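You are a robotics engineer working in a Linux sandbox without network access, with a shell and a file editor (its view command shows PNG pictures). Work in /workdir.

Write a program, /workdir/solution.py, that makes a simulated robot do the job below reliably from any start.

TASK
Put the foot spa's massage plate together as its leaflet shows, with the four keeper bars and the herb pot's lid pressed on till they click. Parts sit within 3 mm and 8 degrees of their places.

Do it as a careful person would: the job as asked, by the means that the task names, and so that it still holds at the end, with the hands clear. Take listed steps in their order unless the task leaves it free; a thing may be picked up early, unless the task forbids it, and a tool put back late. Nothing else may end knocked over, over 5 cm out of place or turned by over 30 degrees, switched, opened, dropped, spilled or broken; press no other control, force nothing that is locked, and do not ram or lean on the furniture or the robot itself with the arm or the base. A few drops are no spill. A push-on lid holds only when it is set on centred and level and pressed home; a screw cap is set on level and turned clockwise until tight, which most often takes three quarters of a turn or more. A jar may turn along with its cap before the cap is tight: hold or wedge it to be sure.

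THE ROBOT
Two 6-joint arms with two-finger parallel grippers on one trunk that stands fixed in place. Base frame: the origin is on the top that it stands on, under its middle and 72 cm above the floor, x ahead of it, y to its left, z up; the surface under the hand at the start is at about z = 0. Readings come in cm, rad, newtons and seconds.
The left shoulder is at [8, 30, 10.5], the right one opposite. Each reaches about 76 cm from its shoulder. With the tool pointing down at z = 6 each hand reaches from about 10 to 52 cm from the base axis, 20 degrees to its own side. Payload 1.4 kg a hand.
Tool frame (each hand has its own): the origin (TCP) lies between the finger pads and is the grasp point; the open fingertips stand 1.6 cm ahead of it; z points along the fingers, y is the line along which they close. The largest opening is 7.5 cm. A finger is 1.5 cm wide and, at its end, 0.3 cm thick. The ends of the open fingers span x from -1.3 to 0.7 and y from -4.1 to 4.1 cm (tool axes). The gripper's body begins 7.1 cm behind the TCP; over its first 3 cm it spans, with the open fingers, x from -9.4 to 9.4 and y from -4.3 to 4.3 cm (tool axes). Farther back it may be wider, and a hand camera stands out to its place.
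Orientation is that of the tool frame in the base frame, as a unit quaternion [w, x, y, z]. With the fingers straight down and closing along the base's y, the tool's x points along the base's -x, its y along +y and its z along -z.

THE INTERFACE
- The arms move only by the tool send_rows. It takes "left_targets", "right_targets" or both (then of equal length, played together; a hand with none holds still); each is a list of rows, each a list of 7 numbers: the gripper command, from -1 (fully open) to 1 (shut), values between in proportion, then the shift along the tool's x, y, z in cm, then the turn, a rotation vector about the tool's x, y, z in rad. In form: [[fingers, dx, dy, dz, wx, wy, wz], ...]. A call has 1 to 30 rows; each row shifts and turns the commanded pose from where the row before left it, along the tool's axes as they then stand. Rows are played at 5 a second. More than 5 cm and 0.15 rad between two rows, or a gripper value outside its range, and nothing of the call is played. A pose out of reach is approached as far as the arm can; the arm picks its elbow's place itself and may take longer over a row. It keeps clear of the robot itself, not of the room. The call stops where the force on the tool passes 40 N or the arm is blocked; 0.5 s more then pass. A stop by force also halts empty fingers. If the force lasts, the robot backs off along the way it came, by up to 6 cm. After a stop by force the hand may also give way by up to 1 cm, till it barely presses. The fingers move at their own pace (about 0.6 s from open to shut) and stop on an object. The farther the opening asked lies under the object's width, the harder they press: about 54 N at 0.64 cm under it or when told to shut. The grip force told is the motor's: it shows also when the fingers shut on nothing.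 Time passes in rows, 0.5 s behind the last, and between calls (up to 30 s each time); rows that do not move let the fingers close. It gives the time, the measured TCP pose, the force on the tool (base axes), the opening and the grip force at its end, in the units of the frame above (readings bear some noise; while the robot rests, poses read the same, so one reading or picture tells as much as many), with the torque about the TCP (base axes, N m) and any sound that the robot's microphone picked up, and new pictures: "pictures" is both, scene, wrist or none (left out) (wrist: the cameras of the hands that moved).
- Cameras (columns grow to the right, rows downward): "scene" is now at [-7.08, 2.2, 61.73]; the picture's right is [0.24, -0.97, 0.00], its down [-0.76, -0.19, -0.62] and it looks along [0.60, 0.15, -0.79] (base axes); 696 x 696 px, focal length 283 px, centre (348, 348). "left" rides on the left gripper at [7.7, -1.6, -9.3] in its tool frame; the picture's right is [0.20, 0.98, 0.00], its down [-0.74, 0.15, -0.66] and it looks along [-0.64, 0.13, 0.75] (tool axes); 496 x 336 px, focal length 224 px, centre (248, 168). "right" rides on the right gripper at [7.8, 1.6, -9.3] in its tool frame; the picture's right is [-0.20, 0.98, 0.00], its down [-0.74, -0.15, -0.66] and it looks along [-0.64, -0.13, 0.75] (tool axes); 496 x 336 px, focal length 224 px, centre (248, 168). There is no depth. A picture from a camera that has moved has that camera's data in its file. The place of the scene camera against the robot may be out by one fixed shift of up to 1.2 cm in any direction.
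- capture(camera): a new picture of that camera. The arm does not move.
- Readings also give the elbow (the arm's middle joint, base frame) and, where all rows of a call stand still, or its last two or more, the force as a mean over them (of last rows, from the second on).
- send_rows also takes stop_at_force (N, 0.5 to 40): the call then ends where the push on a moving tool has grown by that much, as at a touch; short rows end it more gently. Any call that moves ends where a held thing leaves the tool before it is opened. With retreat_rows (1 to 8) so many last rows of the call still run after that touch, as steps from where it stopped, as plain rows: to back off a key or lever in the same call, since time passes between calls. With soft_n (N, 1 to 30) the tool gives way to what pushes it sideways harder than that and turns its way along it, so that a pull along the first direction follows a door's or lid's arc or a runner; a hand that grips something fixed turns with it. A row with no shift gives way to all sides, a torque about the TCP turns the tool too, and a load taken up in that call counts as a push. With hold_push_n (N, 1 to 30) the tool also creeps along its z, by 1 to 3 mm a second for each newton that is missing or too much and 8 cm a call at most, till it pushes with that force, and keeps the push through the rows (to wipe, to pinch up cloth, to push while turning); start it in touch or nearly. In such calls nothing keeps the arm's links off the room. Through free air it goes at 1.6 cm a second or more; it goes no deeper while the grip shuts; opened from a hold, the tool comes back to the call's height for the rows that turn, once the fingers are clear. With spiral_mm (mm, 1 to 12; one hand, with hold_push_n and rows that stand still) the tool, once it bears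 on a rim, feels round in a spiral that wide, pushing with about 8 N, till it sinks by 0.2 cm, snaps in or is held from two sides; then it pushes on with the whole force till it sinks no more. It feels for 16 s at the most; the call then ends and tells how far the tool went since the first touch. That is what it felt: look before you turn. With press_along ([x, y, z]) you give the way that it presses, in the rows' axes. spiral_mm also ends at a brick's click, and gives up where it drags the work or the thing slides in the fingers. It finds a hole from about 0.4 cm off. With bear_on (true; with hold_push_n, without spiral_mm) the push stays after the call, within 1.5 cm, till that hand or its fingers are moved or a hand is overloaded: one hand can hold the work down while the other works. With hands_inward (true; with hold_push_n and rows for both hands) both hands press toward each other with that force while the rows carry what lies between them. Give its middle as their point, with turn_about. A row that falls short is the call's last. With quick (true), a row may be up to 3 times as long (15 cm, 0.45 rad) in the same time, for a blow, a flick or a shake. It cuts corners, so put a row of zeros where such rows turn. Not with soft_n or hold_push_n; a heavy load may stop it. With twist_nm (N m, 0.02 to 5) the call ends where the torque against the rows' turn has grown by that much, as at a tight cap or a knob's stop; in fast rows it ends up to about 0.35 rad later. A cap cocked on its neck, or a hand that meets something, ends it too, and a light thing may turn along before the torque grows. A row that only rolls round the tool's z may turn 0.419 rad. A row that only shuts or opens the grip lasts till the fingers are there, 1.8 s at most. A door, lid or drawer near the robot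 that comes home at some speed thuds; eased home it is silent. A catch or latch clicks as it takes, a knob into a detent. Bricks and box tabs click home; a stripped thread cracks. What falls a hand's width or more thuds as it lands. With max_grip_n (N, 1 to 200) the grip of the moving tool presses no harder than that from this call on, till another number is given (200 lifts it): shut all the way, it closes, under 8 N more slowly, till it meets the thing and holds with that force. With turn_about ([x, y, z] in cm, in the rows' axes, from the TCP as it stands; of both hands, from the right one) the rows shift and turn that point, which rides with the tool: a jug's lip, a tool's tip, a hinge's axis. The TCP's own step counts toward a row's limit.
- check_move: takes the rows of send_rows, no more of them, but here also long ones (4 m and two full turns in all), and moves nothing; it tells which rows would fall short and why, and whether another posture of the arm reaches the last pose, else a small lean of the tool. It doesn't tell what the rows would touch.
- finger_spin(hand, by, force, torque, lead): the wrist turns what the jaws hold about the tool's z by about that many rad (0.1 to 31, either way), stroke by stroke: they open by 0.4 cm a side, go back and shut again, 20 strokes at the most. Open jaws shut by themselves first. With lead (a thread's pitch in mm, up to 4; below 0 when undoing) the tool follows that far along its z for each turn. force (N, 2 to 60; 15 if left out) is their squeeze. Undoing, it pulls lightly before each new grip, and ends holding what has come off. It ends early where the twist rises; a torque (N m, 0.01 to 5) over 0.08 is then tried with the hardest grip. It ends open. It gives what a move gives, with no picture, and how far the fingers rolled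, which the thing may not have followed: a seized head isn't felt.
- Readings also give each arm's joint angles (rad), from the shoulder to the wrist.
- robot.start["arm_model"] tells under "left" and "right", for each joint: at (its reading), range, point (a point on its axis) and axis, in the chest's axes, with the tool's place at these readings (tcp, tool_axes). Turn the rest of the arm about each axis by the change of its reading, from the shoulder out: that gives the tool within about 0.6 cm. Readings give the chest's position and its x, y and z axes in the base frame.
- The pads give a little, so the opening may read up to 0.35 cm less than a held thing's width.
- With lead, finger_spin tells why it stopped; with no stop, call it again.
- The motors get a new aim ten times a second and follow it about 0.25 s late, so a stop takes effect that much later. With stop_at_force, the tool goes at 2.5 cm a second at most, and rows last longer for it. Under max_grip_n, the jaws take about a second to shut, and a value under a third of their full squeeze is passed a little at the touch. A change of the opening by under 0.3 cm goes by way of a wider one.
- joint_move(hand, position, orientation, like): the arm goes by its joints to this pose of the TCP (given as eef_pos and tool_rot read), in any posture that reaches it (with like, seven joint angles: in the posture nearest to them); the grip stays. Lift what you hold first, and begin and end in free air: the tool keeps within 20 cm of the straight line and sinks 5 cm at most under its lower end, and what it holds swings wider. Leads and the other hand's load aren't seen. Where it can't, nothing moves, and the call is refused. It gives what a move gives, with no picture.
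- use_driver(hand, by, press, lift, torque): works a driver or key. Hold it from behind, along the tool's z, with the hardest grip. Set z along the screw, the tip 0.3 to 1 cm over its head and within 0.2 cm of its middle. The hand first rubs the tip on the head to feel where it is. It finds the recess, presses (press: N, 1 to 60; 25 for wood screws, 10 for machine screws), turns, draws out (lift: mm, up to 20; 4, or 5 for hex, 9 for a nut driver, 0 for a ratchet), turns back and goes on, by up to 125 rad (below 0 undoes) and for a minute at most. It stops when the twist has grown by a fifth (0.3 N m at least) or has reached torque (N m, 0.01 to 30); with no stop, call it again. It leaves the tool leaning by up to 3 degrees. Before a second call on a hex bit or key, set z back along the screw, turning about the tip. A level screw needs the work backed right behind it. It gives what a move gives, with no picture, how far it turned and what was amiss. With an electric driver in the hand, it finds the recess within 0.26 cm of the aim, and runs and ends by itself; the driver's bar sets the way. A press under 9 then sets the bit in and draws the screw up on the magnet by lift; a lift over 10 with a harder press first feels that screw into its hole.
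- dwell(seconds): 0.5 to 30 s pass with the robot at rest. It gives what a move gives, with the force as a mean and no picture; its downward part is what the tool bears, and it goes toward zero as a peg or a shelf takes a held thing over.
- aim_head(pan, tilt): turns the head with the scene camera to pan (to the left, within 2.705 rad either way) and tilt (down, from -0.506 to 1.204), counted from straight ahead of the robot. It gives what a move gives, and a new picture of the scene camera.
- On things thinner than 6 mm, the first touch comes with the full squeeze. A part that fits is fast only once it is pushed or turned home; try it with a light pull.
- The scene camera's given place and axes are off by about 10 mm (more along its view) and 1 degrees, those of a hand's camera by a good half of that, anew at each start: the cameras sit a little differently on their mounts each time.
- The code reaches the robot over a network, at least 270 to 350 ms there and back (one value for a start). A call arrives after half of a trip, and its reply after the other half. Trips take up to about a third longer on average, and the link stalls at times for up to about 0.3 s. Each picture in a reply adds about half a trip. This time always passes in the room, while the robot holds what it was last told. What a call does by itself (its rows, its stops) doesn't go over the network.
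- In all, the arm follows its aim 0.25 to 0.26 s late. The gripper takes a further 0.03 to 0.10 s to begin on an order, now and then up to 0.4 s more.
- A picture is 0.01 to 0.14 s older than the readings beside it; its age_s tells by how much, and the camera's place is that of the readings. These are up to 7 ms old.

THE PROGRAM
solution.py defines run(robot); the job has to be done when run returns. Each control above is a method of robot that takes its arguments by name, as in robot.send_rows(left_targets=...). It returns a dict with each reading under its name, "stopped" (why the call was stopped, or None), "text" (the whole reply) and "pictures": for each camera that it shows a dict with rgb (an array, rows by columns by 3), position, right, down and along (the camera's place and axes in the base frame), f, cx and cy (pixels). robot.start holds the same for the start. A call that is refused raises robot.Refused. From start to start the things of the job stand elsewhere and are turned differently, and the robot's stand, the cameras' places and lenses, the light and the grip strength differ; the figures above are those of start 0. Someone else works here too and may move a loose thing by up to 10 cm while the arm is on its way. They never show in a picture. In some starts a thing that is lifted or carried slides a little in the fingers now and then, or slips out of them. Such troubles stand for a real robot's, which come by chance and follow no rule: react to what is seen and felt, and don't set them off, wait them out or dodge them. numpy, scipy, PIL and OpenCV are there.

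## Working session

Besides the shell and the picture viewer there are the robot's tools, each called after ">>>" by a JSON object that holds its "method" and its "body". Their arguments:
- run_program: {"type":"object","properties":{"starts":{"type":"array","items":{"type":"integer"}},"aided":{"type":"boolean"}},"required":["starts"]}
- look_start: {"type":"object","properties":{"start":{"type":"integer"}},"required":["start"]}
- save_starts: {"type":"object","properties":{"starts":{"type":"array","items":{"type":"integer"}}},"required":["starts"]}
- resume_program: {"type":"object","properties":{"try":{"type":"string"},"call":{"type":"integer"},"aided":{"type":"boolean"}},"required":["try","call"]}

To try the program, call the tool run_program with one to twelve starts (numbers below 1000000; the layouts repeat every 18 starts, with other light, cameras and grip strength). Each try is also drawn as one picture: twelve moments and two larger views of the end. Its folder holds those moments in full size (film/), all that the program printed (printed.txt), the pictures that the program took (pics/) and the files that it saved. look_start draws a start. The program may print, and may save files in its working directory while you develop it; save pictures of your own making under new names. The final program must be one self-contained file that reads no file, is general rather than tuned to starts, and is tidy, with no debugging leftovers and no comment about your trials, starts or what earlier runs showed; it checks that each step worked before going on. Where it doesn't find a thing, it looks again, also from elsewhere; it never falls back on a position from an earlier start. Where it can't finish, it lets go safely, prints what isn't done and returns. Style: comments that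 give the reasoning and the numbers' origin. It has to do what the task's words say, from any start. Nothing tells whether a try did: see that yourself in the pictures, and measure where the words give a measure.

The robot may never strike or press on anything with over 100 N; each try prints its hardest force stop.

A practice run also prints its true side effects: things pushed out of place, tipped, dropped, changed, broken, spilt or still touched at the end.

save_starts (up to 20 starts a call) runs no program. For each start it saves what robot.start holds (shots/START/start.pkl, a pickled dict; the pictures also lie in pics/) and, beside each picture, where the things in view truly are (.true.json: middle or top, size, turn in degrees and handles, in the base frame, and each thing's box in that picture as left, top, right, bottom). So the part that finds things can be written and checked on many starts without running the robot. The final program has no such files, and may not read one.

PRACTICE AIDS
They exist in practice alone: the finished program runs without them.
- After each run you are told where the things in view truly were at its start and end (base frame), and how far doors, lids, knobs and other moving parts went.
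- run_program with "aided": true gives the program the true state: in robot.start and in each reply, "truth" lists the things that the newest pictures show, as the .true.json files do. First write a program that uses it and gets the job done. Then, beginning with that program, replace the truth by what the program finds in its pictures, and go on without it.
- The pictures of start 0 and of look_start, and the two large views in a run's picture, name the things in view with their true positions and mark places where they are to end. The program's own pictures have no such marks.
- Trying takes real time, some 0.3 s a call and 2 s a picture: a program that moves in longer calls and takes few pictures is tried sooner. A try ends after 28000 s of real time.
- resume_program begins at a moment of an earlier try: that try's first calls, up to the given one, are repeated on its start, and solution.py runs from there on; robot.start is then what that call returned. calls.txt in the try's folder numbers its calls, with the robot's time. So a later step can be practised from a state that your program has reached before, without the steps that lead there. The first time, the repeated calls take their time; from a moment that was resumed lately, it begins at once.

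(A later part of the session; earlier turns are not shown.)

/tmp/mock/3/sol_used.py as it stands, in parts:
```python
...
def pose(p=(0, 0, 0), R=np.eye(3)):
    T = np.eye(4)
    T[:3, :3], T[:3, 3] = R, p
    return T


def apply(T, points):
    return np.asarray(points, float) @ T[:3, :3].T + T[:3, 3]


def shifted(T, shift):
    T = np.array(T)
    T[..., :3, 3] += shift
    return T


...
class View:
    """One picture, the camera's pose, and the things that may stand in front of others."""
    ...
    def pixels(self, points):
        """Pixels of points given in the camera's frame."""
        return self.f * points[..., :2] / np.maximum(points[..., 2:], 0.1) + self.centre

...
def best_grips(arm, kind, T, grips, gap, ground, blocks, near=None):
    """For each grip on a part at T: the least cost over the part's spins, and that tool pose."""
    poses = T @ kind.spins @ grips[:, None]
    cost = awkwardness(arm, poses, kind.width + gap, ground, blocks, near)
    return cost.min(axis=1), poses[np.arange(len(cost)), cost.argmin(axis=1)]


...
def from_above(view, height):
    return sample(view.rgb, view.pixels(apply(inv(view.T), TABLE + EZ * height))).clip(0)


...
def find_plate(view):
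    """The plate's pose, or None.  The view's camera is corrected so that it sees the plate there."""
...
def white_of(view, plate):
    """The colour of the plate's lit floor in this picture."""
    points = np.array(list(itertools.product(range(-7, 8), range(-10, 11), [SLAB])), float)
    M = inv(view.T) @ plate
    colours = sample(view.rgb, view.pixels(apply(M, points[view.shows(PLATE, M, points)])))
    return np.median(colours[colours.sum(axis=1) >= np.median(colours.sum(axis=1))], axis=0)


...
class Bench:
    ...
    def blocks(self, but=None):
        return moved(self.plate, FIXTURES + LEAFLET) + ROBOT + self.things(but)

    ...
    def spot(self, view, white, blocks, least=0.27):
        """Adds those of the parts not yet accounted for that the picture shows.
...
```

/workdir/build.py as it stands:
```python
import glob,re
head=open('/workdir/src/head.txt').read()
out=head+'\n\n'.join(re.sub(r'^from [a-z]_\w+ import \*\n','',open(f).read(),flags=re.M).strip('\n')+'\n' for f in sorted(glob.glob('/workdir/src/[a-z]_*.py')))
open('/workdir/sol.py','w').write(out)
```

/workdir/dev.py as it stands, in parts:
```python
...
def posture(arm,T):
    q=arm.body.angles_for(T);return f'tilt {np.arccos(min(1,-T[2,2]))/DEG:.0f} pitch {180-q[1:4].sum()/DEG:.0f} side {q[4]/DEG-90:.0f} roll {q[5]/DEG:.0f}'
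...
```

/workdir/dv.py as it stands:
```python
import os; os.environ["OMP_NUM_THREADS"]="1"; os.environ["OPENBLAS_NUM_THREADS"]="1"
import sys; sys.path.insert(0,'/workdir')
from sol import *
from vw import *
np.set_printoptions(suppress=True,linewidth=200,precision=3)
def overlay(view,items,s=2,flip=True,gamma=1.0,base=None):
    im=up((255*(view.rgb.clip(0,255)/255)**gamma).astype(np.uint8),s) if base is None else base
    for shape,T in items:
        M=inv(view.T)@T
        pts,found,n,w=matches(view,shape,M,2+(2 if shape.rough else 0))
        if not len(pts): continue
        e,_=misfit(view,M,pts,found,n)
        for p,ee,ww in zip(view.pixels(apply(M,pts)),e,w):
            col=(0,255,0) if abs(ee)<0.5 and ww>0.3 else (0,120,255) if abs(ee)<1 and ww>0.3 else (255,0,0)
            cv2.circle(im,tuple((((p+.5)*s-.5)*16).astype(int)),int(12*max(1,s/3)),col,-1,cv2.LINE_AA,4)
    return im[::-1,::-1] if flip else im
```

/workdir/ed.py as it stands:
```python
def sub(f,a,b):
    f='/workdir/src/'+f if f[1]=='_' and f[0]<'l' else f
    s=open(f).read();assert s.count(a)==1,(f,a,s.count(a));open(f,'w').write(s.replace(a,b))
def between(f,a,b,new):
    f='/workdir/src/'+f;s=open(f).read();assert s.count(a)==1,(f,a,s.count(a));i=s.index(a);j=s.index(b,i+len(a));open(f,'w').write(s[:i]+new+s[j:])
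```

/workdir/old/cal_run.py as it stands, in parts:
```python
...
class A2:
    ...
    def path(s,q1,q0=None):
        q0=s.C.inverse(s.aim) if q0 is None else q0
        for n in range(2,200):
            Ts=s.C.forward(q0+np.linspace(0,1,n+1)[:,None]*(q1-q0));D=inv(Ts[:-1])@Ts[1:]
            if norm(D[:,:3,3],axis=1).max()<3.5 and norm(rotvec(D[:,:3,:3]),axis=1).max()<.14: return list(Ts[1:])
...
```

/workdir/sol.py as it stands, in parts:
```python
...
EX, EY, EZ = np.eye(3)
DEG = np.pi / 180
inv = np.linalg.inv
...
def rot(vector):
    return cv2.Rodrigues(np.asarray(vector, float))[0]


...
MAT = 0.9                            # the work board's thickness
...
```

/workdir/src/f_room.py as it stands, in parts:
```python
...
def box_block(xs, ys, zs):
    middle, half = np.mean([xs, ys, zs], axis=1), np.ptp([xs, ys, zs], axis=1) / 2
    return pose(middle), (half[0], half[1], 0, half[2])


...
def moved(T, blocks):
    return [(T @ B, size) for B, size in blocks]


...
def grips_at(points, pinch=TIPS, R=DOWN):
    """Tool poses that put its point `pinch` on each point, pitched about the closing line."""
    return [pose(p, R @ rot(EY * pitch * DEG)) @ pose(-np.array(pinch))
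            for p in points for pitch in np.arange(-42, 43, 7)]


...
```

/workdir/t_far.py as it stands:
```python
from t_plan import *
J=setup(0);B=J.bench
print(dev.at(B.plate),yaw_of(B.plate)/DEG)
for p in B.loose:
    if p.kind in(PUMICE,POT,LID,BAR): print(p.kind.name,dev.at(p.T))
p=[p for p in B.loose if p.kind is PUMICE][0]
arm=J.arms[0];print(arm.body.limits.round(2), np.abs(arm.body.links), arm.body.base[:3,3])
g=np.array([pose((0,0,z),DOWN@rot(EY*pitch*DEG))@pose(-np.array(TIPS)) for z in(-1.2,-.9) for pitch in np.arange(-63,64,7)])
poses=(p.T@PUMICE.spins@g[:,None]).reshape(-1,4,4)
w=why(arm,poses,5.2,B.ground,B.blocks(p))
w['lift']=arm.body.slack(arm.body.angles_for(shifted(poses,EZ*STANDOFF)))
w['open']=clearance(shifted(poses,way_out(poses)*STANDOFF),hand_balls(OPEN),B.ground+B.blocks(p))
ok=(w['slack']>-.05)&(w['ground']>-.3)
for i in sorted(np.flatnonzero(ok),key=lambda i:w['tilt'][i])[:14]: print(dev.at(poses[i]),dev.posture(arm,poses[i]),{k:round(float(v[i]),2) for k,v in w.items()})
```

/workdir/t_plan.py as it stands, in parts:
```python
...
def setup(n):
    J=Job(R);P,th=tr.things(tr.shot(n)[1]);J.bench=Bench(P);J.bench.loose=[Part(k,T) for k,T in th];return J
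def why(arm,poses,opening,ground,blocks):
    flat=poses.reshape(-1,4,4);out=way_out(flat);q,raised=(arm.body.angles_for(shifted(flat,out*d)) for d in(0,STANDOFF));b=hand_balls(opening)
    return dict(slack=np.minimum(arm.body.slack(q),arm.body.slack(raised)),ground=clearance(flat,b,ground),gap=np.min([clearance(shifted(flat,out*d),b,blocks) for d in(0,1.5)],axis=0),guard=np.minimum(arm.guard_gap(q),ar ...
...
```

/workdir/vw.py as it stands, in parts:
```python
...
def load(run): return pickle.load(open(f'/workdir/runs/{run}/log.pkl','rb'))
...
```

View /workdir/v/leaf.png

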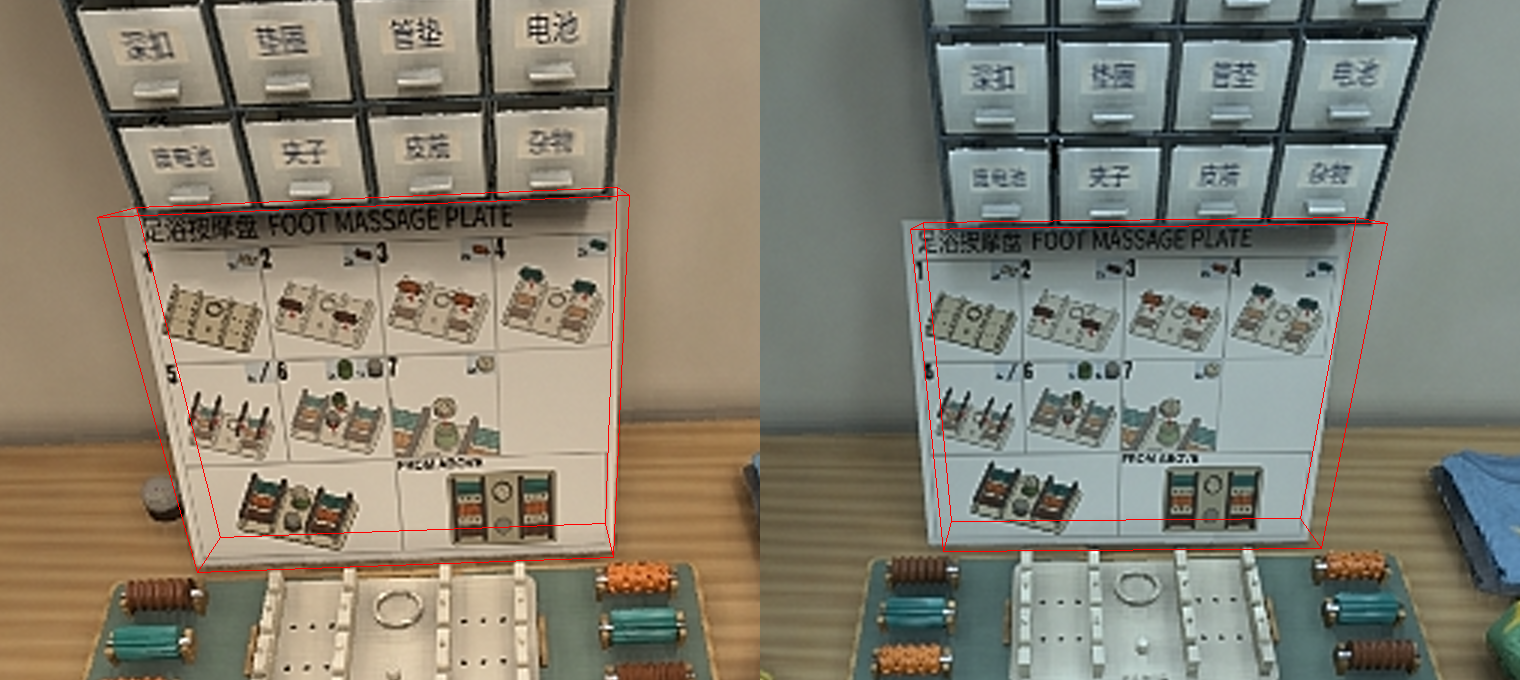

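```bash
cd /workdir && python3 - <<'EOF'
from ed import *
between('f_room.py','# The leaflet stands 1.5 cm','# What a hand passes','''# The leaflet, an A3 card with a prop, stands 1.5 cm behind the board and leans back by 30 degrees.
LEAFLET = moved(pose((11.7, 0, -MAT), rot(EY * 30 * DEG)),
                [box_block((0, 1), (-21, 21), (0, 30)), box_block((0, 9), (-18, 18), (0, 30))])
''')
EOF
python3 build.py; python3 t_far.py | tail -14; cat > t_leaf2.py <<'EOF'
from t_plan import *
import json,glob
from PIL import Image
ims=[]
for n in (0,1,2,4,5,7,12,13,14):
    st=pickle.load(open(f'/workdir/shots/{n}/start.pkl','rb')) if False else None
    run=next((r for r in(f'012_start{n}',f'011_start{n}') if os.path.exists(f'/workdir/runs/{r}/pics/003_scene.png')),None)
    if not run: continue
    d=json.load(open(f'/workdir/runs/{run}/pics/003_scene.json'));d['rgb']=np.array(Image.open(f'/workdir/runs/{run}/pics/003_scene.png'))[...,:3]
    v=View(d);P=find_plate(v);s=2;im=cv2.resize(d['rgb'],None,fx=s,fy=s,interpolation=cv2.INTER_CUBIC)
    T,(a,b,r,h)=moved(P,LEAFLET)[0]
    c=np.array([(-a,-b,-h),(-a,b,-h),(-a,b,h),(-a,-b,h)]);uv=(v.pixels(apply(inv(v.T)@T,c))+.5)*s
    cv2.polylines(im,[uv.astype(np.int32)],True,(255,0,0),1)
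    u,w=(v.pixels(apply(inv(v.T)@P,(18,0,14)))*s).astype(int)
    im=im[w-160:w+160,u-220:u+220].copy();cv2.putText(im,str(n),(5,20),0,.7,(255,255,0),2);ims.append(im)
while len(ims)%3: ims.append(0*ims[0])
Image.fromarray(np.vstack([np.hstack(ims[i:i+3]) for i in range(0,len(ims),3)])).save('/workdir/v/leaf.png')
EOF
python3 t_leaf2.py
```

```text
[65.8 36.8 1.8] tilt 35 pitch 35 side 5 roll 7 {'slack': 0.07, 'ground': 0.18, 'gap': -0.57, 'guard': 3.0, 'tilt': 35.0, 'lift': 0.07, 'open': -0.81}
[65.8 36.6 1.8] tilt 35 pitch 35 side -5 roll -7 {'slack': 0.06, 'ground': 0.18, 'gap': -1.42, 'guard': 3.0, 'tilt': 35.0, 'lift': 0.06, 'open': -0.67}
[66.0 37.5 1.8] tilt 35 pitch 17 side 31 roll -120 {'slack': -0.04, 'ground': 0.13, 'gap': 1.48, 'guard': 3.0, 'tilt': 35.0, 'lift': -0.04, 'open': 2.16}
[66.2 36.0 1.8] tilt 35 pitch 17 side -31 roll 120 {'slack': -0.04, 'ground': 0.13, 'gap': -5.67, 'guard': 3.0, 'tilt': 35.0, 'lift': -0.04, 'open': -4.5}
[65.8 36.8 2.1] tilt 35 pitch 35 side 5 roll 7 {'slack': 0.02, 'ground': 0.48, 'gap': -0.57, 'guard': 3.0, 'tilt': 35.0, 'lift': 0.02, 'open': -0.86}
[65.8 36.6 2.1] tilt 35 pitch 35 side -5 roll -7 {'slack': 0.02, 'ground': 0.48, 'gap': -1.42, 'guard': 3.0, 'tilt': 35.0, 'lift': 0.02, 'open': -0.67}
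[66.0 37.5 2.1] tilt 35 pitch 17 side 31 roll -120 {'slack': -0.04, 'ground': 0.43, 'gap': 1.49, 'guard': 3.0, 'tilt': 35.0, 'lift': -0.04, 'open': 2.19}
[65.8 37.4 1.7] tilt 42 pitch 33 side 27 roll 35 {'slack': 0.12, 'ground': 0.13, 'gap': 0.08, 'guard': 3.0, 'tilt': 42.0, 'lift': 0.12, 'open': -0.1}
[65.6 37.1 1.7] tilt 42 pitch 39 side 17 roll 20 {'slack': 0.47, 'ground': 0.13, 'gap': -0.27, 'guard': 3.0, 'tilt': 42.0, 'lift': 0.47, 'open': -0.78}
[65.6 36.8 1.7] tilt 42 pitch 42 side 6 roll 6 {'slack': 0.58, 'ground': 0.13, 'gap': -1.85, 'guard': 3.0, 'tilt': 42.0, 'lift': 0.58, 'open': -0.62}
[65.6 36.5 1.7] tilt 42 pitch 42 side -6 roll -7 {'slack': 0.58, 'ground': 0.13, 'gap': -1.82, 'guard': 3.0, 'tilt': 42.0, 'lift': 0.58, 'open': -0.87}
[65.7 36.3 1.7] tilt 42 pitch 39 side -17 roll -20 {'slack': 0.46, 'ground': 0.13, 'gap': -2.08, 'guard': 3.0, 'tilt': 42.0, 'lift': 0.46, 'open': -1.42}
[65.9 36.0 1.7] tilt 42 pitch 33 side -27 roll -35 {'slack': 0.12, 'ground': 0.13, 'gap': -2.09, 'guard': 3.0, 'tilt': 42.0, 'lift': 0.12, 'open': -1.6}
[65.8 37.4 2.0] tilt 42 pitch 33 side 27 roll 35 {'slack': 0.09, 'ground': 0.43, 'gap': 0.08, 'guard': 3.0, 'tilt': 42.0, 'lift': 0.09, 'open': -0.08}
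```

View /workdir/v/leaf.png

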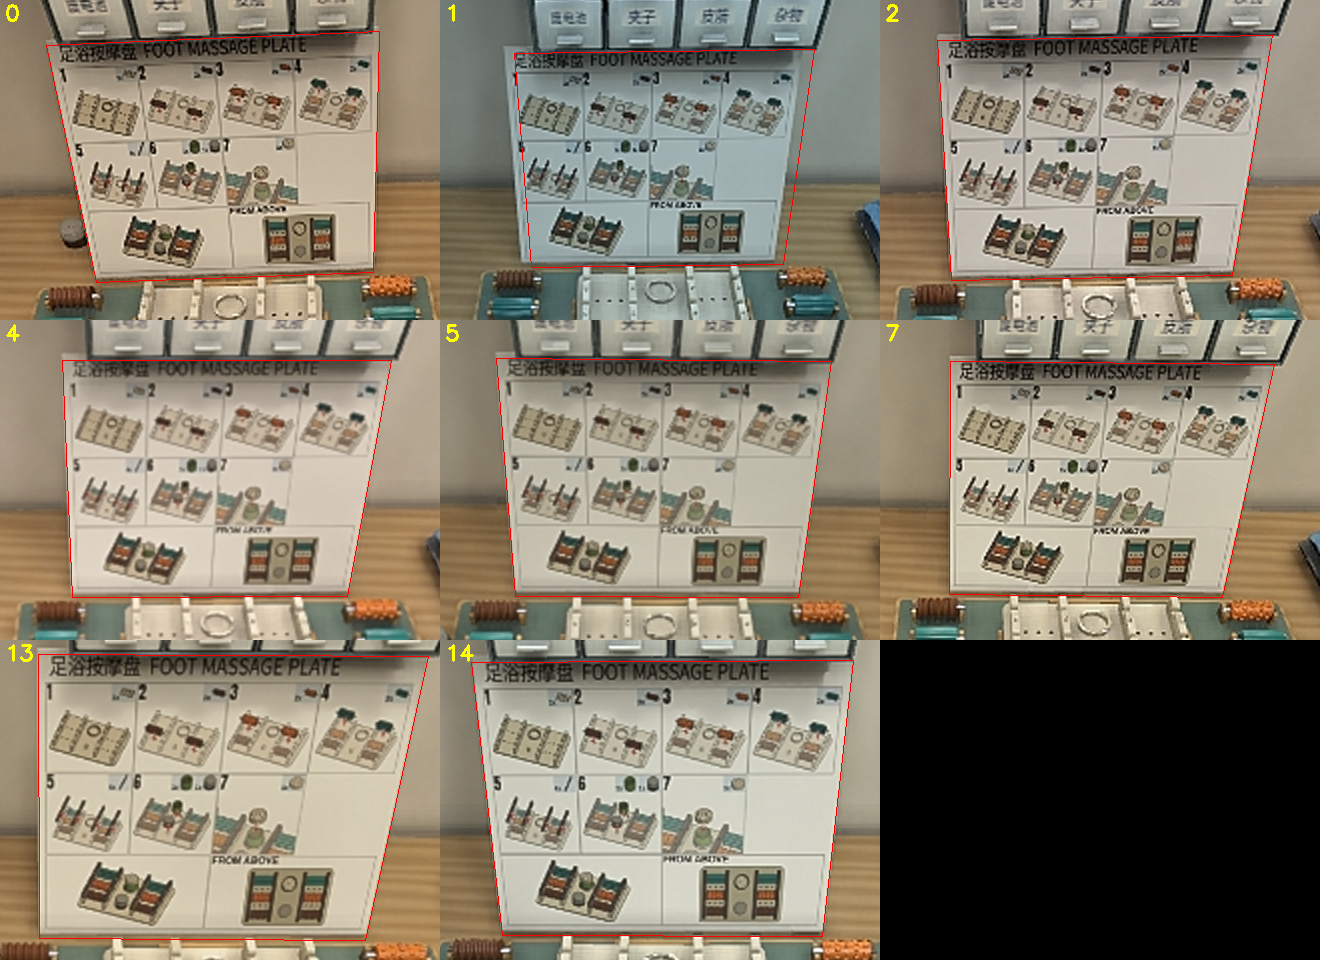

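```bash
cd /workdir && ls runs/012_start0/pics | grep scene.png | tr '\n' ' '; cat > t_far2.py <<'EOF'
from t_plan import *
import json
from PIL import Image
def pic(run,n,cam='scene'):
    d=json.load(open(f'/workdir/runs/{run}/pics/{n:03d}_{cam}.json'));d['rgb']=np.array(Image.open(f'/workdir/runs/{run}/pics/{n:03d}_{cam}.png'))[...,:3];return d
import glob
for run in sorted(r.split('/')[-1] for r in glob.glob('/workdir/runs/01*_start0')):
    v=View(pic(run,3));P=find_plate(v);B=Bench(P);w=white_of(v,P)
    dev.Bench.spot.__closure__ and None
    class S: n=0
    dev.SPY[0]=S;dev.say=lambda *a:None
    B.spot(v,w,list(ROBOT));print(run,dev.at(P),[(p.kind.name[:8],dev.at(p.T)) for p in B.loose if p.kind in(PUMICE,POT,LID)])
J=setup(0);B=J.bench
p=[p for p in B.loose if p.kind is PUMICE][0];arm=J.arms[0]
g=np.array([pose((0,0,z),DOWN@rot(EY*pitch*DEG))@pose(-np.array(TIPS)) for z in(-1.2,-.9) for pitch in np.arange(-56,57,7)])
for dx,dy in((0,0),(1,0),(0,-1),(1,-1),(2,1),(2,3)):
  for gg in(PUMICE.grips,g):
    c,T=best_grips(arm,PUMICE,shifted(p.T,(dx,dy,0)),gg,TAKE_GAP,B.ground,B.blocks(p));i=c.argmin();w=why(arm,T[i][None],5.2,B.ground,B.blocks(p))
    print(dx,dy,len(gg),round(c[i],1),dev.posture(arm,T[i]),{k:round(float(v[0]),2) for k,v in w.items()})
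EOF
python3 t_far2.py
```

```text
000_scene.png 003_scene.png 004_scene.png 434_scene.png 445_scene.png 446_scene.png 447_scene.png 448_scene.png 449_scene.png 450_scene.png 011_start0 [44.2 12.4 0.9] []
012_start0 [44.2 12.3 0.9] []
0 0 26 27.7 tilt 42 pitch 33 side 27 roll 35 {'slack': 0.09, 'ground': 0.43, 'gap': 0.08, 'guard': 3.0, 'tilt': 42.0}
0 0 34 20.6 tilt 49 pitch 39 side 32 roll 33 {'slack': 0.52, 'ground': 0.18, 'gap': 0.89, 'guard': 3.0, 'tilt': 49.0}
1 0 26 inf tilt 42 pitch -24 side 36 roll 127 {'slack': -0.47, 'ground': 0.13, 'gap': 3.0, 'guard': 3.0, 'tilt': 42.0}
1 0 34 20.9 tilt 49 pitch 39 side 32 roll 33 {'slack': 0.4, 'ground': 0.18, 'gap': 0.83, 'guard': 3.0, 'tilt': 49.0}
0 -1 26 inf tilt 42 pitch -23 side 36 roll 127 {'slack': -0.47, 'ground': 0.13, 'gap': 2.1, 'guard': 3.0, 'tilt': 42.0}
0 -1 34 inf tilt 56 pitch -38 side 45 roll 138 {'slack': -0.66, 'ground': -1.85, 'gap': 3.0, 'guard': 3.0, 'tilt': 56.0}
1 -1 26 inf tilt 42 pitch -23 side 36 roll 126 {'slack': -0.46, 'ground': 0.13, 'gap': 2.29, 'guard': 3.0, 'tilt': 42.0}
1 -1 34 inf tilt 56 pitch -38 side 45 roll 138 {'slack': -0.65, 'ground': -1.85, 'gap': 3.0, 'guard': 3.0, 'tilt': 56.0}
2 1 26 19.0 tilt 42 pitch 39 side 18 roll 21 {'slack': 0.1, 'ground': 0.13, 'gap': 1.08, 'guard': 3.0, 'tilt': 42.0}
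2 1 34 19.0 tilt 42 pitch 39 side 18 roll 21 {'slack': 0.1, 'ground': 0.13, 'gap': 1.08, 'guard': 3.0, 'tilt': 42.0}
2 3 26 15.3 tilt 42 pitch 41 side 8 roll 9 {'slack': 0.24, 'ground': 0.43, 'gap': 0.58, 'guard': 3.0, 'tilt': 42.0}
2 3 34 15.3 tilt 42 pitch 41 side 8 roll 9 {'slack': 0.24, 'ground': 0.43, 'gap': 0.58, 'guard': 3.0, 'tilt': 42.0}
```

```bash
cd /workdir && python3 - <<'EOF'
from ed import *
sub('f_room.py','for pitch in np.arange(-42, 43, 7)]','for pitch in np.arange(-49, 50, 7)]')
EOF
python3 build.py; sed -i 's/list(ROBOT))/list(FEET))/; s/v=View(pic(run,3))/v=View(pic(run,3))/' t_far2.py; python3 t_far2.py | head -3
```

```text
011_start0 [44.2 12.4 0.9] [('herb pot', '[30.1 -11.6 2.3]'), ('herb pot', '[24.2 33.7 1.7]')]
012_start0 [44.2 12.3 0.9] [('herb pot', '[30.1 -11.6 2.3]'), ('herb pot', '[24.2 33.7 1.7]')]
0 0 30 20.6 tilt 49 pitch 39 side 32 roll 33 {'slack': 0.52, 'ground': 0.18, 'gap': 0.89, 'guard': 3.0, 'tilt': 49.0}
```

```bash
cd /workdir && cat > t_far3.py <<'EOF'
from t_plan import *
import json
from PIL import Image
def pic(run,n,cam='scene'):
    d=json.load(open(f'/workdir/runs/{run}/pics/{n:03d}_{cam}.json'));d['rgb']=np.array(Image.open(f'/workdir/runs/{run}/pics/{n:03d}_{cam}.png'))[...,:3];return d
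class S: n=0
dev.SPY[0]=S;dev.say=lambda *a:None
ob=sol.blobs;K={}
def bl(t,p,kind,c):
    f=ob(t,p,kind,c)
    if kind is PUMICE: print([(round(float(s),2),pl[:2]) for s,pl,y in f]);K['t']=t;K['p']=p
    return f
sol.blobs=bl
v=View(pic('012_start0',3));P=find_plate(v);B=Bench(P);w=white_of(v,P);B.spot(v,w,list(FEET))
top=from_above(v,1.6);sl=np.s_[220:312,360:440]
im=np.hstack([top[sl],K['t'][sl][...,None].repeat(3,2)*255,K['p'][sl][...,None].repeat(3,2)*255]).clip(0,255).astype(np.uint8)
Image.fromarray(cv2.resize(im,None,fx=5,fy=5,interpolation=0)).save('/workdir/v/a.png')
EOF
python3 t_far3.py
```

```text
[(0.24, array([64.75, 38.75])), (0.19, array([ 12.5 , -37.25])), (0.07, array([ 13.  , -40.25]))]
```

View /workdir/v/a.png

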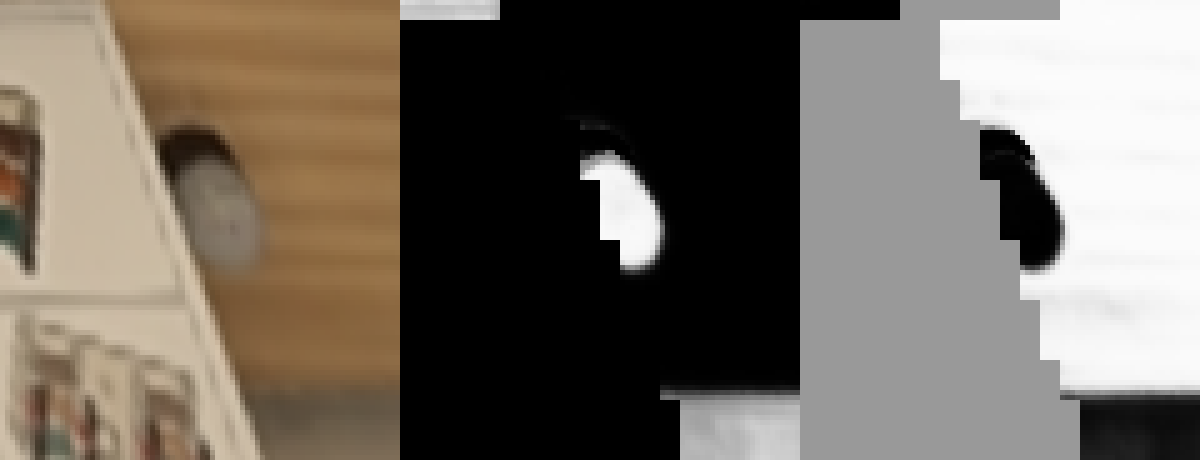

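>>> {"method": "run_program", "body": {"starts": [0,1,14,15,16,2,3,6], "aided": true}}

```text
start 0: the program ran to its end; ended at 1386 s after 554 calls; force stops 0; side effects: none; picture: runs/013_start0/film.png
truly, at the start (base frame, cm): ribbed brown roller middle [51.4, 33.5, 2.6], turned -90.0 degrees; ribbed brown roller middle [39.4, -11.5, 2.6], turned -90.0 degrees; knobbed orange roller middle [51.4, -11.5, 2.6], turned -90.0 degrees; knobbed orange roller middle [39.4, 33.5, 2.6], turned -90.0 degrees; fluted teal roller middle [45.4, 33.5, 2.6], turned -90.0 degrees; fluted teal roller middle [45.4, -11.5, 2.6], turned -90.0 degrees; pumice disc middle [66.7, 36.8, 1.7], turned 164.0 degrees; herb pot middle [30.5, -12.8, 2.3], turned -177.0 degrees; keeper bar middle [10.2, 6.8, 0.6], turned -171.0 degrees; keeper bar middle [23.9, 40.4, 1.3], turned 78.0 degrees; keeper bar middle [17.1, -13.1, 1.1], turned -60.0 degrees; keeper bar middle [16.0, 27.6, 0.6], turned -29.0 degrees; herb pot lid middle [25.3, 32.3, 1.7], turned 133.0 degrees; green t-shirt middle [33.9, -31.0, 2.6]; folded child's t-shirt middle [59.0, -34.0, 3.1], turned -89.0 degrees; massage plate middle [45.3, 11.0, 2.8], turned -90.0 degrees
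truly, at the end (base frame, cm): ribbed brown roller middle [40.4, 19.0, 3.3], turned -90.0 degrees; ribbed brown roller middle [40.4, 3.0, 3.3], turned -90.0 degrees; knobbed orange roller middle [45.4, 3.0, 3.3], turned -90.0 degrees; knobbed orange roller middle [45.4, 19.0, 3.3], turned 90.0 degrees; fluted teal roller middle [50.4, 19.0, 3.3], turned 90.0 degrees; fluted teal roller middle [50.4, 2.9, 3.3], turned -90.0 degrees; pumice disc middle [66.7, 36.8, 1.7], turned 164.0 degrees; herb pot middle [49.3, 11.0, 2.9], turned -150.0 degrees; keeper bar middle [45.3, 6.5, 4.5], turned -90.0 degrees; keeper bar middle [45.3, 22.5, 4.5], turned 90.0 degrees; keeper bar middle [45.3, 15.5, 4.5], turned 91.0 degrees; keeper bar middle [45.3, -0.5, 4.5], turned 90.0 degrees; herb pot lid middle [25.3, 32.3, 1.7], turned 133.0 degrees; yellow t-shirt middle [34.6, 55.4, 3.0]; green t-shirt middle [33.9, -31.0, 2.6]
truly, parts that move: flat batteries drawer slides from 0 (shut) to 90 (open) mm: 0 at the start, 0 to 0 on the way, 0 at the end; spare pegs drawer slides from 0 (shut) to 90 (open) mm: 0 at the start, 0 to 0 on the way, 0 at the end
[318] trouble: the pumice disc is not where it was seen
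[361] trouble: no pumice disc was found
[379] trouble: the pumice disc is not where it was seen
[415] trouble: stopped in row 19 (left hand): the arm was blocked; the commanded pose is now the measured one
[424] trouble: no hand can get a grip on the pumice disc
[469] trouble: no pumice disc was found
[508] trouble: the pumice disc is not where it was seen
[553] trouble: no pumice disc was found
[554] not done: 1 x pumice disc, 1 x herb pot lid

start 1: the program ran to its end; ended at 788 s after 311 calls; force stops 0; side effects: none; picture: runs/013_start1/film.png
truly, at the start (base frame, cm): ribbed brown roller middle [51.4, 13.5, 2.6], turned -90.0 degrees; ribbed brown roller middle [39.4, -31.5, 2.6], turned -90.0 degrees; knobbed orange roller middle [51.4, -31.5, 2.6], turned -90.0 degrees; knobbed orange roller middle [39.4, 13.5, 2.6], turned -90.0 degrees; fluted teal roller middle [45.4, 13.5, 2.6], turned -90.0 degrees; fluted teal roller middle [45.4, -31.5, 2.6], turned -90.0 degrees; pumice disc middle [12.0, 16.1, 1.7], turned -127.0 degrees; herb pot middle [16.0, -13.4, 1.4], turned 81.0 degrees; keeper bar middle [32.6, -19.7, 1.5], turned 7.0 degrees; keeper bar middle [23.5, -8.7, 1.5], turned 161.0 degrees; keeper bar middle [14.9, -25.5, 0.6], turned 11.0 degrees; keeper bar middle [27.5, 8.2, 1.5], turned -141.0 degrees; herb pot lid middle [10.4, -0.7, 0.8], turned -143.0 degrees; yellow t-shirt middle [34.6, 35.4, 3.0]; massage plate middle [45.3, -9.0, 2.8], turned -90.0 degrees; massage work board middle [38.5, -9.0, 1.4], turned -90.0 degrees
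truly, at the end (base frame, cm): ribbed brown roller middle [40.4, -1.0, 3.3], turned -90.0 degrees; ribbed brown roller middle [40.4, -17.0, 3.3], turned -89.0 degrees; knobbed orange roller middle [45.4, -17.0, 3.3], turned 90.0 degrees; knobbed orange roller middle [45.4, -0.9, 3.3], turned -90.0 degrees; fluted teal roller middle [50.4, -0.9, 3.3], turned -90.0 degrees; fluted teal roller middle [50.4, -17.0, 3.3], turned -90.0 degrees; pumice disc middle [41.4, -9.0, 3.2], turned -13.0 degrees; herb pot middle [49.3, -8.9, 2.9], turned 44.0 degrees; keeper bar middle [45.3, -13.5, 4.5], turned -89.0 degrees; keeper bar middle [45.3, -20.5, 4.5], turned 90.0 degrees; keeper bar middle [45.3, 2.5, 4.5], turned -90.0 degrees; keeper bar middle [45.3, -4.5, 4.5], turned 90.0 degrees; herb pot lid middle [49.3, -8.9, 4.6], turned 151.0 degrees; green t-shirt middle [33.9, -51.0, 2.6]; yellow t-shirt middle [34.6, 35.4, 3.0]; folded child's t-shirt middle [59.0, -54.0, 3.1], turned -89.0 degrees
[311] done: all parts are in place, and the bars and the lid clicked

start 14: the program ran to its end; ended at 1155 s after 434 calls; force stops 0; side effects: none; picture: runs/013_start14/film.png
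truly, at the start (base frame, cm): ribbed brown roller middle [51.4, 23.5, 2.6], turned -90.0 degrees; ribbed brown roller middle [39.4, -21.5, 2.6], turned -90.0 degrees; knobbed orange roller middle [51.4, -21.5, 2.6], turned -90.0 degrees; knobbed orange roller middle [39.4, 23.5, 2.6], turned -90.0 degrees; fluted teal roller middle [45.4, 23.5, 2.6], turned -90.0 degrees; fluted teal roller middle [45.4, -21.5, 2.6], turned -90.0 degrees; pumice disc middle [16.0, -13.5, 1.7], turned -106.0 degrees; herb pot middle [25.0, -6.7, 2.3], turned -79.0 degrees; keeper bar middle [31.5, -18.5, 1.5], turned 3.0 degrees; keeper bar middle [27.6, 22.3, 1.5], turned 171.0 degrees; keeper bar middle [25.5, -18.5, 1.5], turned -3.0 degrees; keeper bar middle [18.4, 21.1, 0.6], turned -168.0 degrees; herb pot lid middle [8.2, -8.8, 0.8], turned 108.0 degrees; green t-shirt middle [33.9, -41.0, 2.6]; yellow t-shirt middle [34.6, 45.4, 3.0]; folded child's t-shirt middle [59.0, -44.0, 3.1], turned -89.0 degrees
truly, at the end (base frame, cm): ribbed brown roller middle [40.4, 9.0, 3.3], turned -90.0 degrees; ribbed brown roller middle [40.3, -7.0, 3.3], turned -90.0 degrees; knobbed orange roller middle [45.4, -7.0, 3.3], turned 90.0 degrees; knobbed orange roller middle [45.3, 9.0, 3.3], turned -90.0 degrees; fluted teal roller middle [50.3, 9.1, 3.3], turned 90.0 degrees; fluted teal roller middle [50.3, -7.1, 3.3], turned -90.0 degrees; pumice disc middle [16.0, -13.5, 1.7], turned -106.0 degrees; herb pot middle [25.0, -6.7, 2.3], turned -79.0 degrees; keeper bar middle [45.3, -3.5, 4.5], turned -90.0 degrees; keeper bar middle [45.3, 12.5, 4.5], turned -90.0 degrees; keeper bar middle [45.3, -10.5, 4.5], turned -90.0 degrees; keeper bar middle [30.7, -23.0, 1.5], turned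 111.0 degrees; herb pot lid middle [8.2, -8.8, 0.8], turned 108.0 degrees; yellow t-shirt middle [34.6, 45.4, 3.0]; green t-shirt middle [33.9, -41.0, 2.6]; folded child's t-shirt middle [59.0, -44.0, 3.1], turned -89.0 degrees
[226] trouble: the fingers missed the keeper bar
[238] trouble: the fingers missed the keeper bar
[258] trouble: no hand can get a grip on the keeper bar
[301] trouble: no keeper bar was found
[434] not done: 1 x keeper bar, 1 x herb pot, 1 x pumice disc, 1 x herb pot lid

start 15: the program ran to its end; ended at 899 s after 362 calls; force stops 0; side effects: none; picture: runs/013_start15/film.png
truly, at the start (base frame, cm): ribbed brown roller middle [51.4, 13.5, 2.6], turned -90.0 degrees; ribbed brown roller middle [39.4, -31.5, 2.6], turned -90.0 degrees; knobbed orange roller middle [51.4, -31.5, 2.6], turned -90.0 degrees; knobbed orange roller middle [39.4, 13.5, 2.6], turned -90.0 degrees; fluted teal roller middle [45.4, 13.5, 2.6], turned -90.0 degrees; fluted teal roller middle [45.4, -31.5, 2.6], turned -90.0 degrees; pumice disc middle [30.1, 5.4, 2.6], turned 12.0 degrees; herb pot middle [28.1, -19.7, 2.3], turned -157.0 degrees; keeper bar middle [29.9, -30.9, 1.5], turned 134.0 degrees; keeper bar middle [18.8, -13.1, 1.2], turned 92.0 degrees; keeper bar middle [14.2, -28.6, 0.6], turned 6.0 degrees; keeper bar middle [13.1, -3.0, 0.6], turned 163.0 degrees; herb pot lid middle [24.7, 11.6, 1.7], turned 103.0 degrees; yellow t-shirt middle [34.6, 35.4, 3.0]; massage plate middle [45.3, -9.0, 2.8], turned -90.0 degrees; massage work board middle [38.5, -9.0, 1.4], turned -90.0 degrees
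truly, at the end (base frame, cm): ribbed brown roller middle [40.4, -1.0, 3.3], turned 90.0 degrees; ribbed brown roller middle [40.3, -17.0, 3.3], turned -90.0 degrees; knobbed orange roller middle [45.3, -17.0, 3.3], turned -90.0 degrees; knobbed orange roller middle [45.3, -1.0, 3.3], turned -90.0 degrees; fluted teal roller middle [50.4, -0.9, 3.3], turned -90.0 degrees; fluted teal roller middle [50.4, -17.0, 3.3], turned -90.0 degrees; pumice disc middle [41.3, -9.0, 3.2], turned 56.0 degrees; herb pot middle [49.3, -8.9, 2.9], turned -158.0 degrees; keeper bar middle [45.3, -4.5, 4.5], turned 90.0 degrees; keeper bar middle [45.3, -20.5, 4.5], turned 90.0 degrees; keeper bar middle [45.3, 2.5, 4.5], turned 91.0 degrees; keeper bar middle [45.3, -13.5, 4.5], turned 90.0 degrees; herb pot lid middle [49.3, -8.9, 4.6], turned 60.0 degrees; green t-shirt middle [33.9, -51.0, 2.6]; yellow t-shirt middle [34.6, 35.4, 3.0]
[362] done: all parts are in place, and the bars and the lid clicked

start 16: the program ran to its end; ended at 978 s after 413 calls; force stops 0; side effects: none; picture: runs/013_start16/film.png
truly, at the start (base frame, cm): ribbed brown roller middle [51.4, 3.5, 2.6], turned -90.0 degrees; ribbed brown roller middle [39.4, -41.5, 2.6], turned -90.0 degrees; knobbed orange roller middle [51.4, -41.5, 2.6], turned -90.0 degrees; knobbed orange roller middle [39.4, 3.5, 2.6], turned -90.0 degrees; fluted teal roller middle [45.4, 3.5, 2.6], turned -90.0 degrees; fluted teal roller middle [45.4, -41.5, 2.6], turned -90.0 degrees; pumice disc middle [22.7, -14.0, 2.6], turned -1.0 degrees; herb pot middle [16.8, -20.6, 1.4], turned 147.0 degrees; keeper bar middle [13.7, -43.4, 0.6], turned 143.0 degrees; keeper bar middle [31.5, 0.5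, 1.5], turned -2.0 degrees; keeper bar middle [27.9, -42.6, 1.5], turned 169.0 degrees; keeper bar middle [21.4, 0.4, 1.4], turned -30.0 degrees; herb pot lid middle [30.1, -24.1, 1.7], turned -117.0 degrees; yellow t-shirt middle [34.6, 25.4, 3.0]; massage plate middle [45.3, -19.0, 2.8], turned -90.0 degrees; massage work board middle [38.5, -19.0, 1.4], turned -90.0 degrees
truly, at the end (base frame, cm): ribbed brown roller middle [40.4, -11.0, 3.3], turned -90.0 degrees; ribbed brown roller middle [40.4, -27.0, 3.3], turned -89.0 degrees; knobbed orange roller middle [45.3, -27.0, 3.3], turned 90.0 degrees; knobbed orange roller middle [45.3, -11.0, 3.3], turned -90.0 degrees; fluted teal roller middle [50.4, -10.9, 3.3], turned -90.0 degrees; fluted teal roller middle [50.4, -27.0, 3.3], turned -90.0 degrees; pumice disc middle [41.4, -19.0, 3.2], turned 129.0 degrees; herb pot middle [49.4, -18.9, 2.9], turned 81.0 degrees; keeper bar middle [45.3, -7.5, 4.5], turned -90.0 degrees; keeper bar middle [45.3, -14.5, 4.5], turned -90.0 degrees; keeper bar middle [45.3, -30.5, 4.5], turned -90.0 degrees; keeper bar middle [45.3, -23.5, 4.5], turned -90.0 degrees; herb pot lid middle [49.4, -18.9, 4.6], turned 16.0 degrees; green t-shirt middle [33.9, -61.0, 2.6]; yellow t-shirt middle [34.6, 25.4, 3.0]; massage work board middle [38.5, -19.0, 1.4], turned -90.0 degrees
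truly, parts that move: flat batteries drawer slides from 0 (shut) to 90 (open) mm: 0 at the start, 0 to 0 on the way, 0 at the end
[208] the keeper bar did not go in; lifting it for another try
[413] done: all parts are in place, and the bars and the lid clicked

start 2: the program ran to its end; ended at 971 s after 403 calls; force stops 0; side effects: none; picture: runs/013_start2/film.png
truly, at the start (base frame, cm): ribbed brown roller middle [51.4, 8.5, 2.6], turned -90.0 degrees; ribbed brown roller middle [39.4, -36.5, 2.6], turned -90.0 degrees; knobbed orange roller middle [51.4, -36.5, 2.6], turned -90.0 degrees; knobbed orange roller middle [39.4, 8.5, 2.6], turned -90.0 degrees; fluted teal roller middle [45.4, 8.5, 2.6], turned -90.0 degrees; fluted teal roller middle [45.4, -36.5, 2.6], turned -90.0 degrees; pumice disc middle [19.7, -10.7, 2.2], turned -98.0 degrees; herb pot middle [31.3, 2.0, 2.3], turned 117.0 degrees; keeper bar middle [31.7, -26.8, 1.5], turned -13.0 degrees; keeper bar middle [14.1, -7.7, 0.6], turned -178.0 degrees; keeper bar middle [25.5, 5.5, 1.5], turned 2.0 degrees; herb pot lid middle [15.8, -19.5, 0.8], turned 70.0 degrees; yellow t-shirt middle [34.6, 30.4, 3.0]; massage plate middle [45.3, -14.0, 2.8], turned -90.0 degrees; massage work board middle [38.5, -14.0, 1.4], turned -90.0 degrees; green t-shirt middle [33.9, -56.0, 2.6]
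truly, at the end (base frame, cm): ribbed brown roller middle [40.3, -6.0, 3.3], turned -90.0 degrees; ribbed brown roller middle [40.3, -22.0, 3.3], turned -90.0 degrees; knobbed orange roller middle [45.4, -22.0, 3.3], turned 90.0 degrees; knobbed orange roller middle [45.4, -6.0, 3.3], turned -90.0 degrees; fluted teal roller middle [50.4, -6.0, 3.3], turned -90.0 degrees; fluted teal roller middle [50.4, -21.9, 3.3], turned -90.0 degrees; pumice disc middle [41.3, -14.0, 3.2], turned -86.0 degrees; herb pot middle [49.4, -14.0, 2.9], turned 87.0 degrees; keeper bar middle [45.3, -2.5, 4.5], turned -90.0 degrees; keeper bar middle [45.3, -25.5, 4.5], turned 90.0 degrees; keeper bar middle [45.3, -18.5, 4.5], turned 90.0 degrees; keeper bar middle [45.3, -9.5, 4.5], turned -90.0 degrees; herb pot lid middle [49.4, -14.0, 4.6], turned -122.0 degrees; green t-shirt middle [33.9, -56.0, 2.6]; yellow t-shirt middle [34.6, 30.4, 3.0]; folded child's t-shirt middle [59.0, -59.0, 3.1], turned -89.0 degrees
[117] trouble: the teal roller slipped out of the fingers
[403] done: all parts are in place, and the bars and the lid clicked

start 3: the program ran to its end; ended at 889 s after 354 calls; force stops 0; side effects: none; picture: runs/013_start3/film.png
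truly, at the start (base frame, cm): ribbed brown roller middle [51.4, 18.5, 2.6], turned -90.0 degrees; ribbed brown roller middle [39.4, -26.5, 2.6], turned -90.0 degrees; knobbed orange roller middle [51.4, -26.5, 2.6], turned -90.0 degrees; knobbed orange roller middle [39.4, 18.5, 2.6], turned -90.0 degrees; fluted teal roller middle [45.4, 18.5, 2.6], turned -90.0 degrees; fluted teal roller middle [45.4, -26.5, 2.6], turned -90.0 degrees; pumice disc middle [31.2, 10.9, 2.6], turned 73.0 degrees; herb pot middle [32.0, -23.0, 2.3], turned 165.0 degrees; keeper bar middle [23.4, -0.7, 1.5], turned 55.0 degrees; keeper bar middle [11.1, 5.2, 0.6], turned -172.0 degrees; keeper bar middle [16.2, -22.2, 1.1], turned 93.0 degrees; keeper bar middle [25.5, 15.5, 1.5], turned 2.0 degrees; herb pot lid middle [12.1, -10.4, 0.8], turned -9.0 degrees; yellow t-shirt middle [34.6, 40.4, 3.0]; green t-shirt middle [33.9, -46.0, 2.6]; massage plate middle [45.3, -4.0, 2.8], turned -90.0 degrees
truly, at the end (base frame, cm): ribbed brown roller middle [40.4, 4.0, 3.3], turned 90.0 degrees; ribbed brown roller middle [40.4, -12.0, 3.3], turned 90.0 degrees; knobbed orange roller middle [45.4, -12.0, 3.3], turned -90.0 degrees; knobbed orange roller middle [45.4, 4.1, 3.3], turned -90.0 degrees; fluted teal roller middle [50.5, 4.1, 3.3], turned -90.0 degrees; fluted teal roller middle [50.3, -12.0, 3.3], turned 90.0 degrees; pumice disc middle [41.4, -4.0, 3.2], turned 46.0 degrees; herb pot middle [49.4, -4.0, 2.9], turned -43.0 degrees; keeper bar middle [45.4, 7.5, 4.5], turned 90.0 degrees; keeper bar middle [45.4, -15.5, 4.5], turned 90.0 degrees; keeper bar middle [45.4, -8.5, 4.5], turned 90.0 degrees; keeper bar middle [45.4, 0.5, 4.5], turned 90.0 degrees; herb pot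 lid middle [49.4, -4.0, 4.6], turned -58.0 degrees; green t-shirt middle [34.0, -46.0, 2.5]; yellow t-shirt middle [34.6, 40.4, 3.0]; folded child's t-shirt middle [59.0, -49.0, 3.1], turned -89.0 degrees
[354] done: all parts are in place, and the bars and the lid clicked

start 6: the program ran to its end; ended at 831 s after 348 calls; force stops 0; side effects: none; picture: runs/013_start6/film.png
truly, at the start (base frame, cm): ribbed brown roller middle [51.4, 13.5, 2.6], turned -90.0 degrees; ribbed brown roller middle [39.4, -31.5, 2.6], turned -90.0 degrees; knobbed orange roller middle [51.4, -31.5, 2.6], turned -90.0 degrees; knobbed orange roller middle [39.4, 13.5, 2.6], turned -90.0 degrees; fluted teal roller middle [45.4, 13.5, 2.6], turned -90.0 degrees; fluted teal roller middle [45.4, -31.5, 2.6], turned -90.0 degrees; pumice disc middle [19.8, -11.5, 2.2], turned 31.0 degrees; herb pot middle [30.2, -2.4, 2.3], turned -38.0 degrees; keeper bar middle [32.8, -32.2, 1.5], turned -17.0 degrees; keeper bar middle [53.3, 26.4, 0.6], turned -109.0 degrees; keeper bar middle [20.7, -28.8, 1.2], turned 167.0 degrees; keeper bar middle [29.5, 14.8, 1.5], turned -152.0 degrees; herb pot lid middle [14.6, 0.4, 0.8], turned 106.0 degrees; yellow t-shirt middle [34.6, 35.4, 3.0]; massage plate middle [45.3, -9.0, 2.8], turned -90.0 degrees; massage work board middle [38.5, -9.0, 1.4], turned -90.0 degrees
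truly, at the end (base frame, cm): ribbed brown roller middle [40.4, -0.9, 3.3], turned -90.0 degrees; ribbed brown roller middle [40.5, -17.0, 3.3], turned -90.0 degrees; knobbed orange roller middle [45.4, -17.0, 3.3], turned -89.0 degrees; knobbed orange roller middle [45.4, -0.9, 3.3], turned -90.0 degrees; fluted teal roller middle [50.4, -0.9, 3.3], turned -90.0 degrees; fluted teal roller middle [50.4, -17.0, 3.3], turned 90.0 degrees; pumice disc middle [41.4, -9.0, 3.2], turned -26.0 degrees; herb pot middle [49.4, -8.9, 2.9], turned 82.0 degrees; keeper bar middle [45.4, -20.5, 4.5], turned -90.0 degrees; keeper bar middle [45.4, -4.5, 4.5], turned -89.0 degrees; keeper bar middle [45.4, -13.5, 4.5], turned 91.0 degrees; keeper bar middle [45.3, 2.5, 4.5], turned -90.0 degrees; herb pot lid middle [49.4, -8.9, 4.6], turned 45.0 degrees; green t-shirt middle [33.9, -51.0, 2.6]; yellow t-shirt middle [34.6, 35.4, 3.0]; folded child's t-shirt middle [59.0, -54.0, 3.1], turned -89.0 degrees
[173] the keeper bar did not go in; lifting it for another try
[348] done: all parts are in place, and the bars and the lid clicked
```

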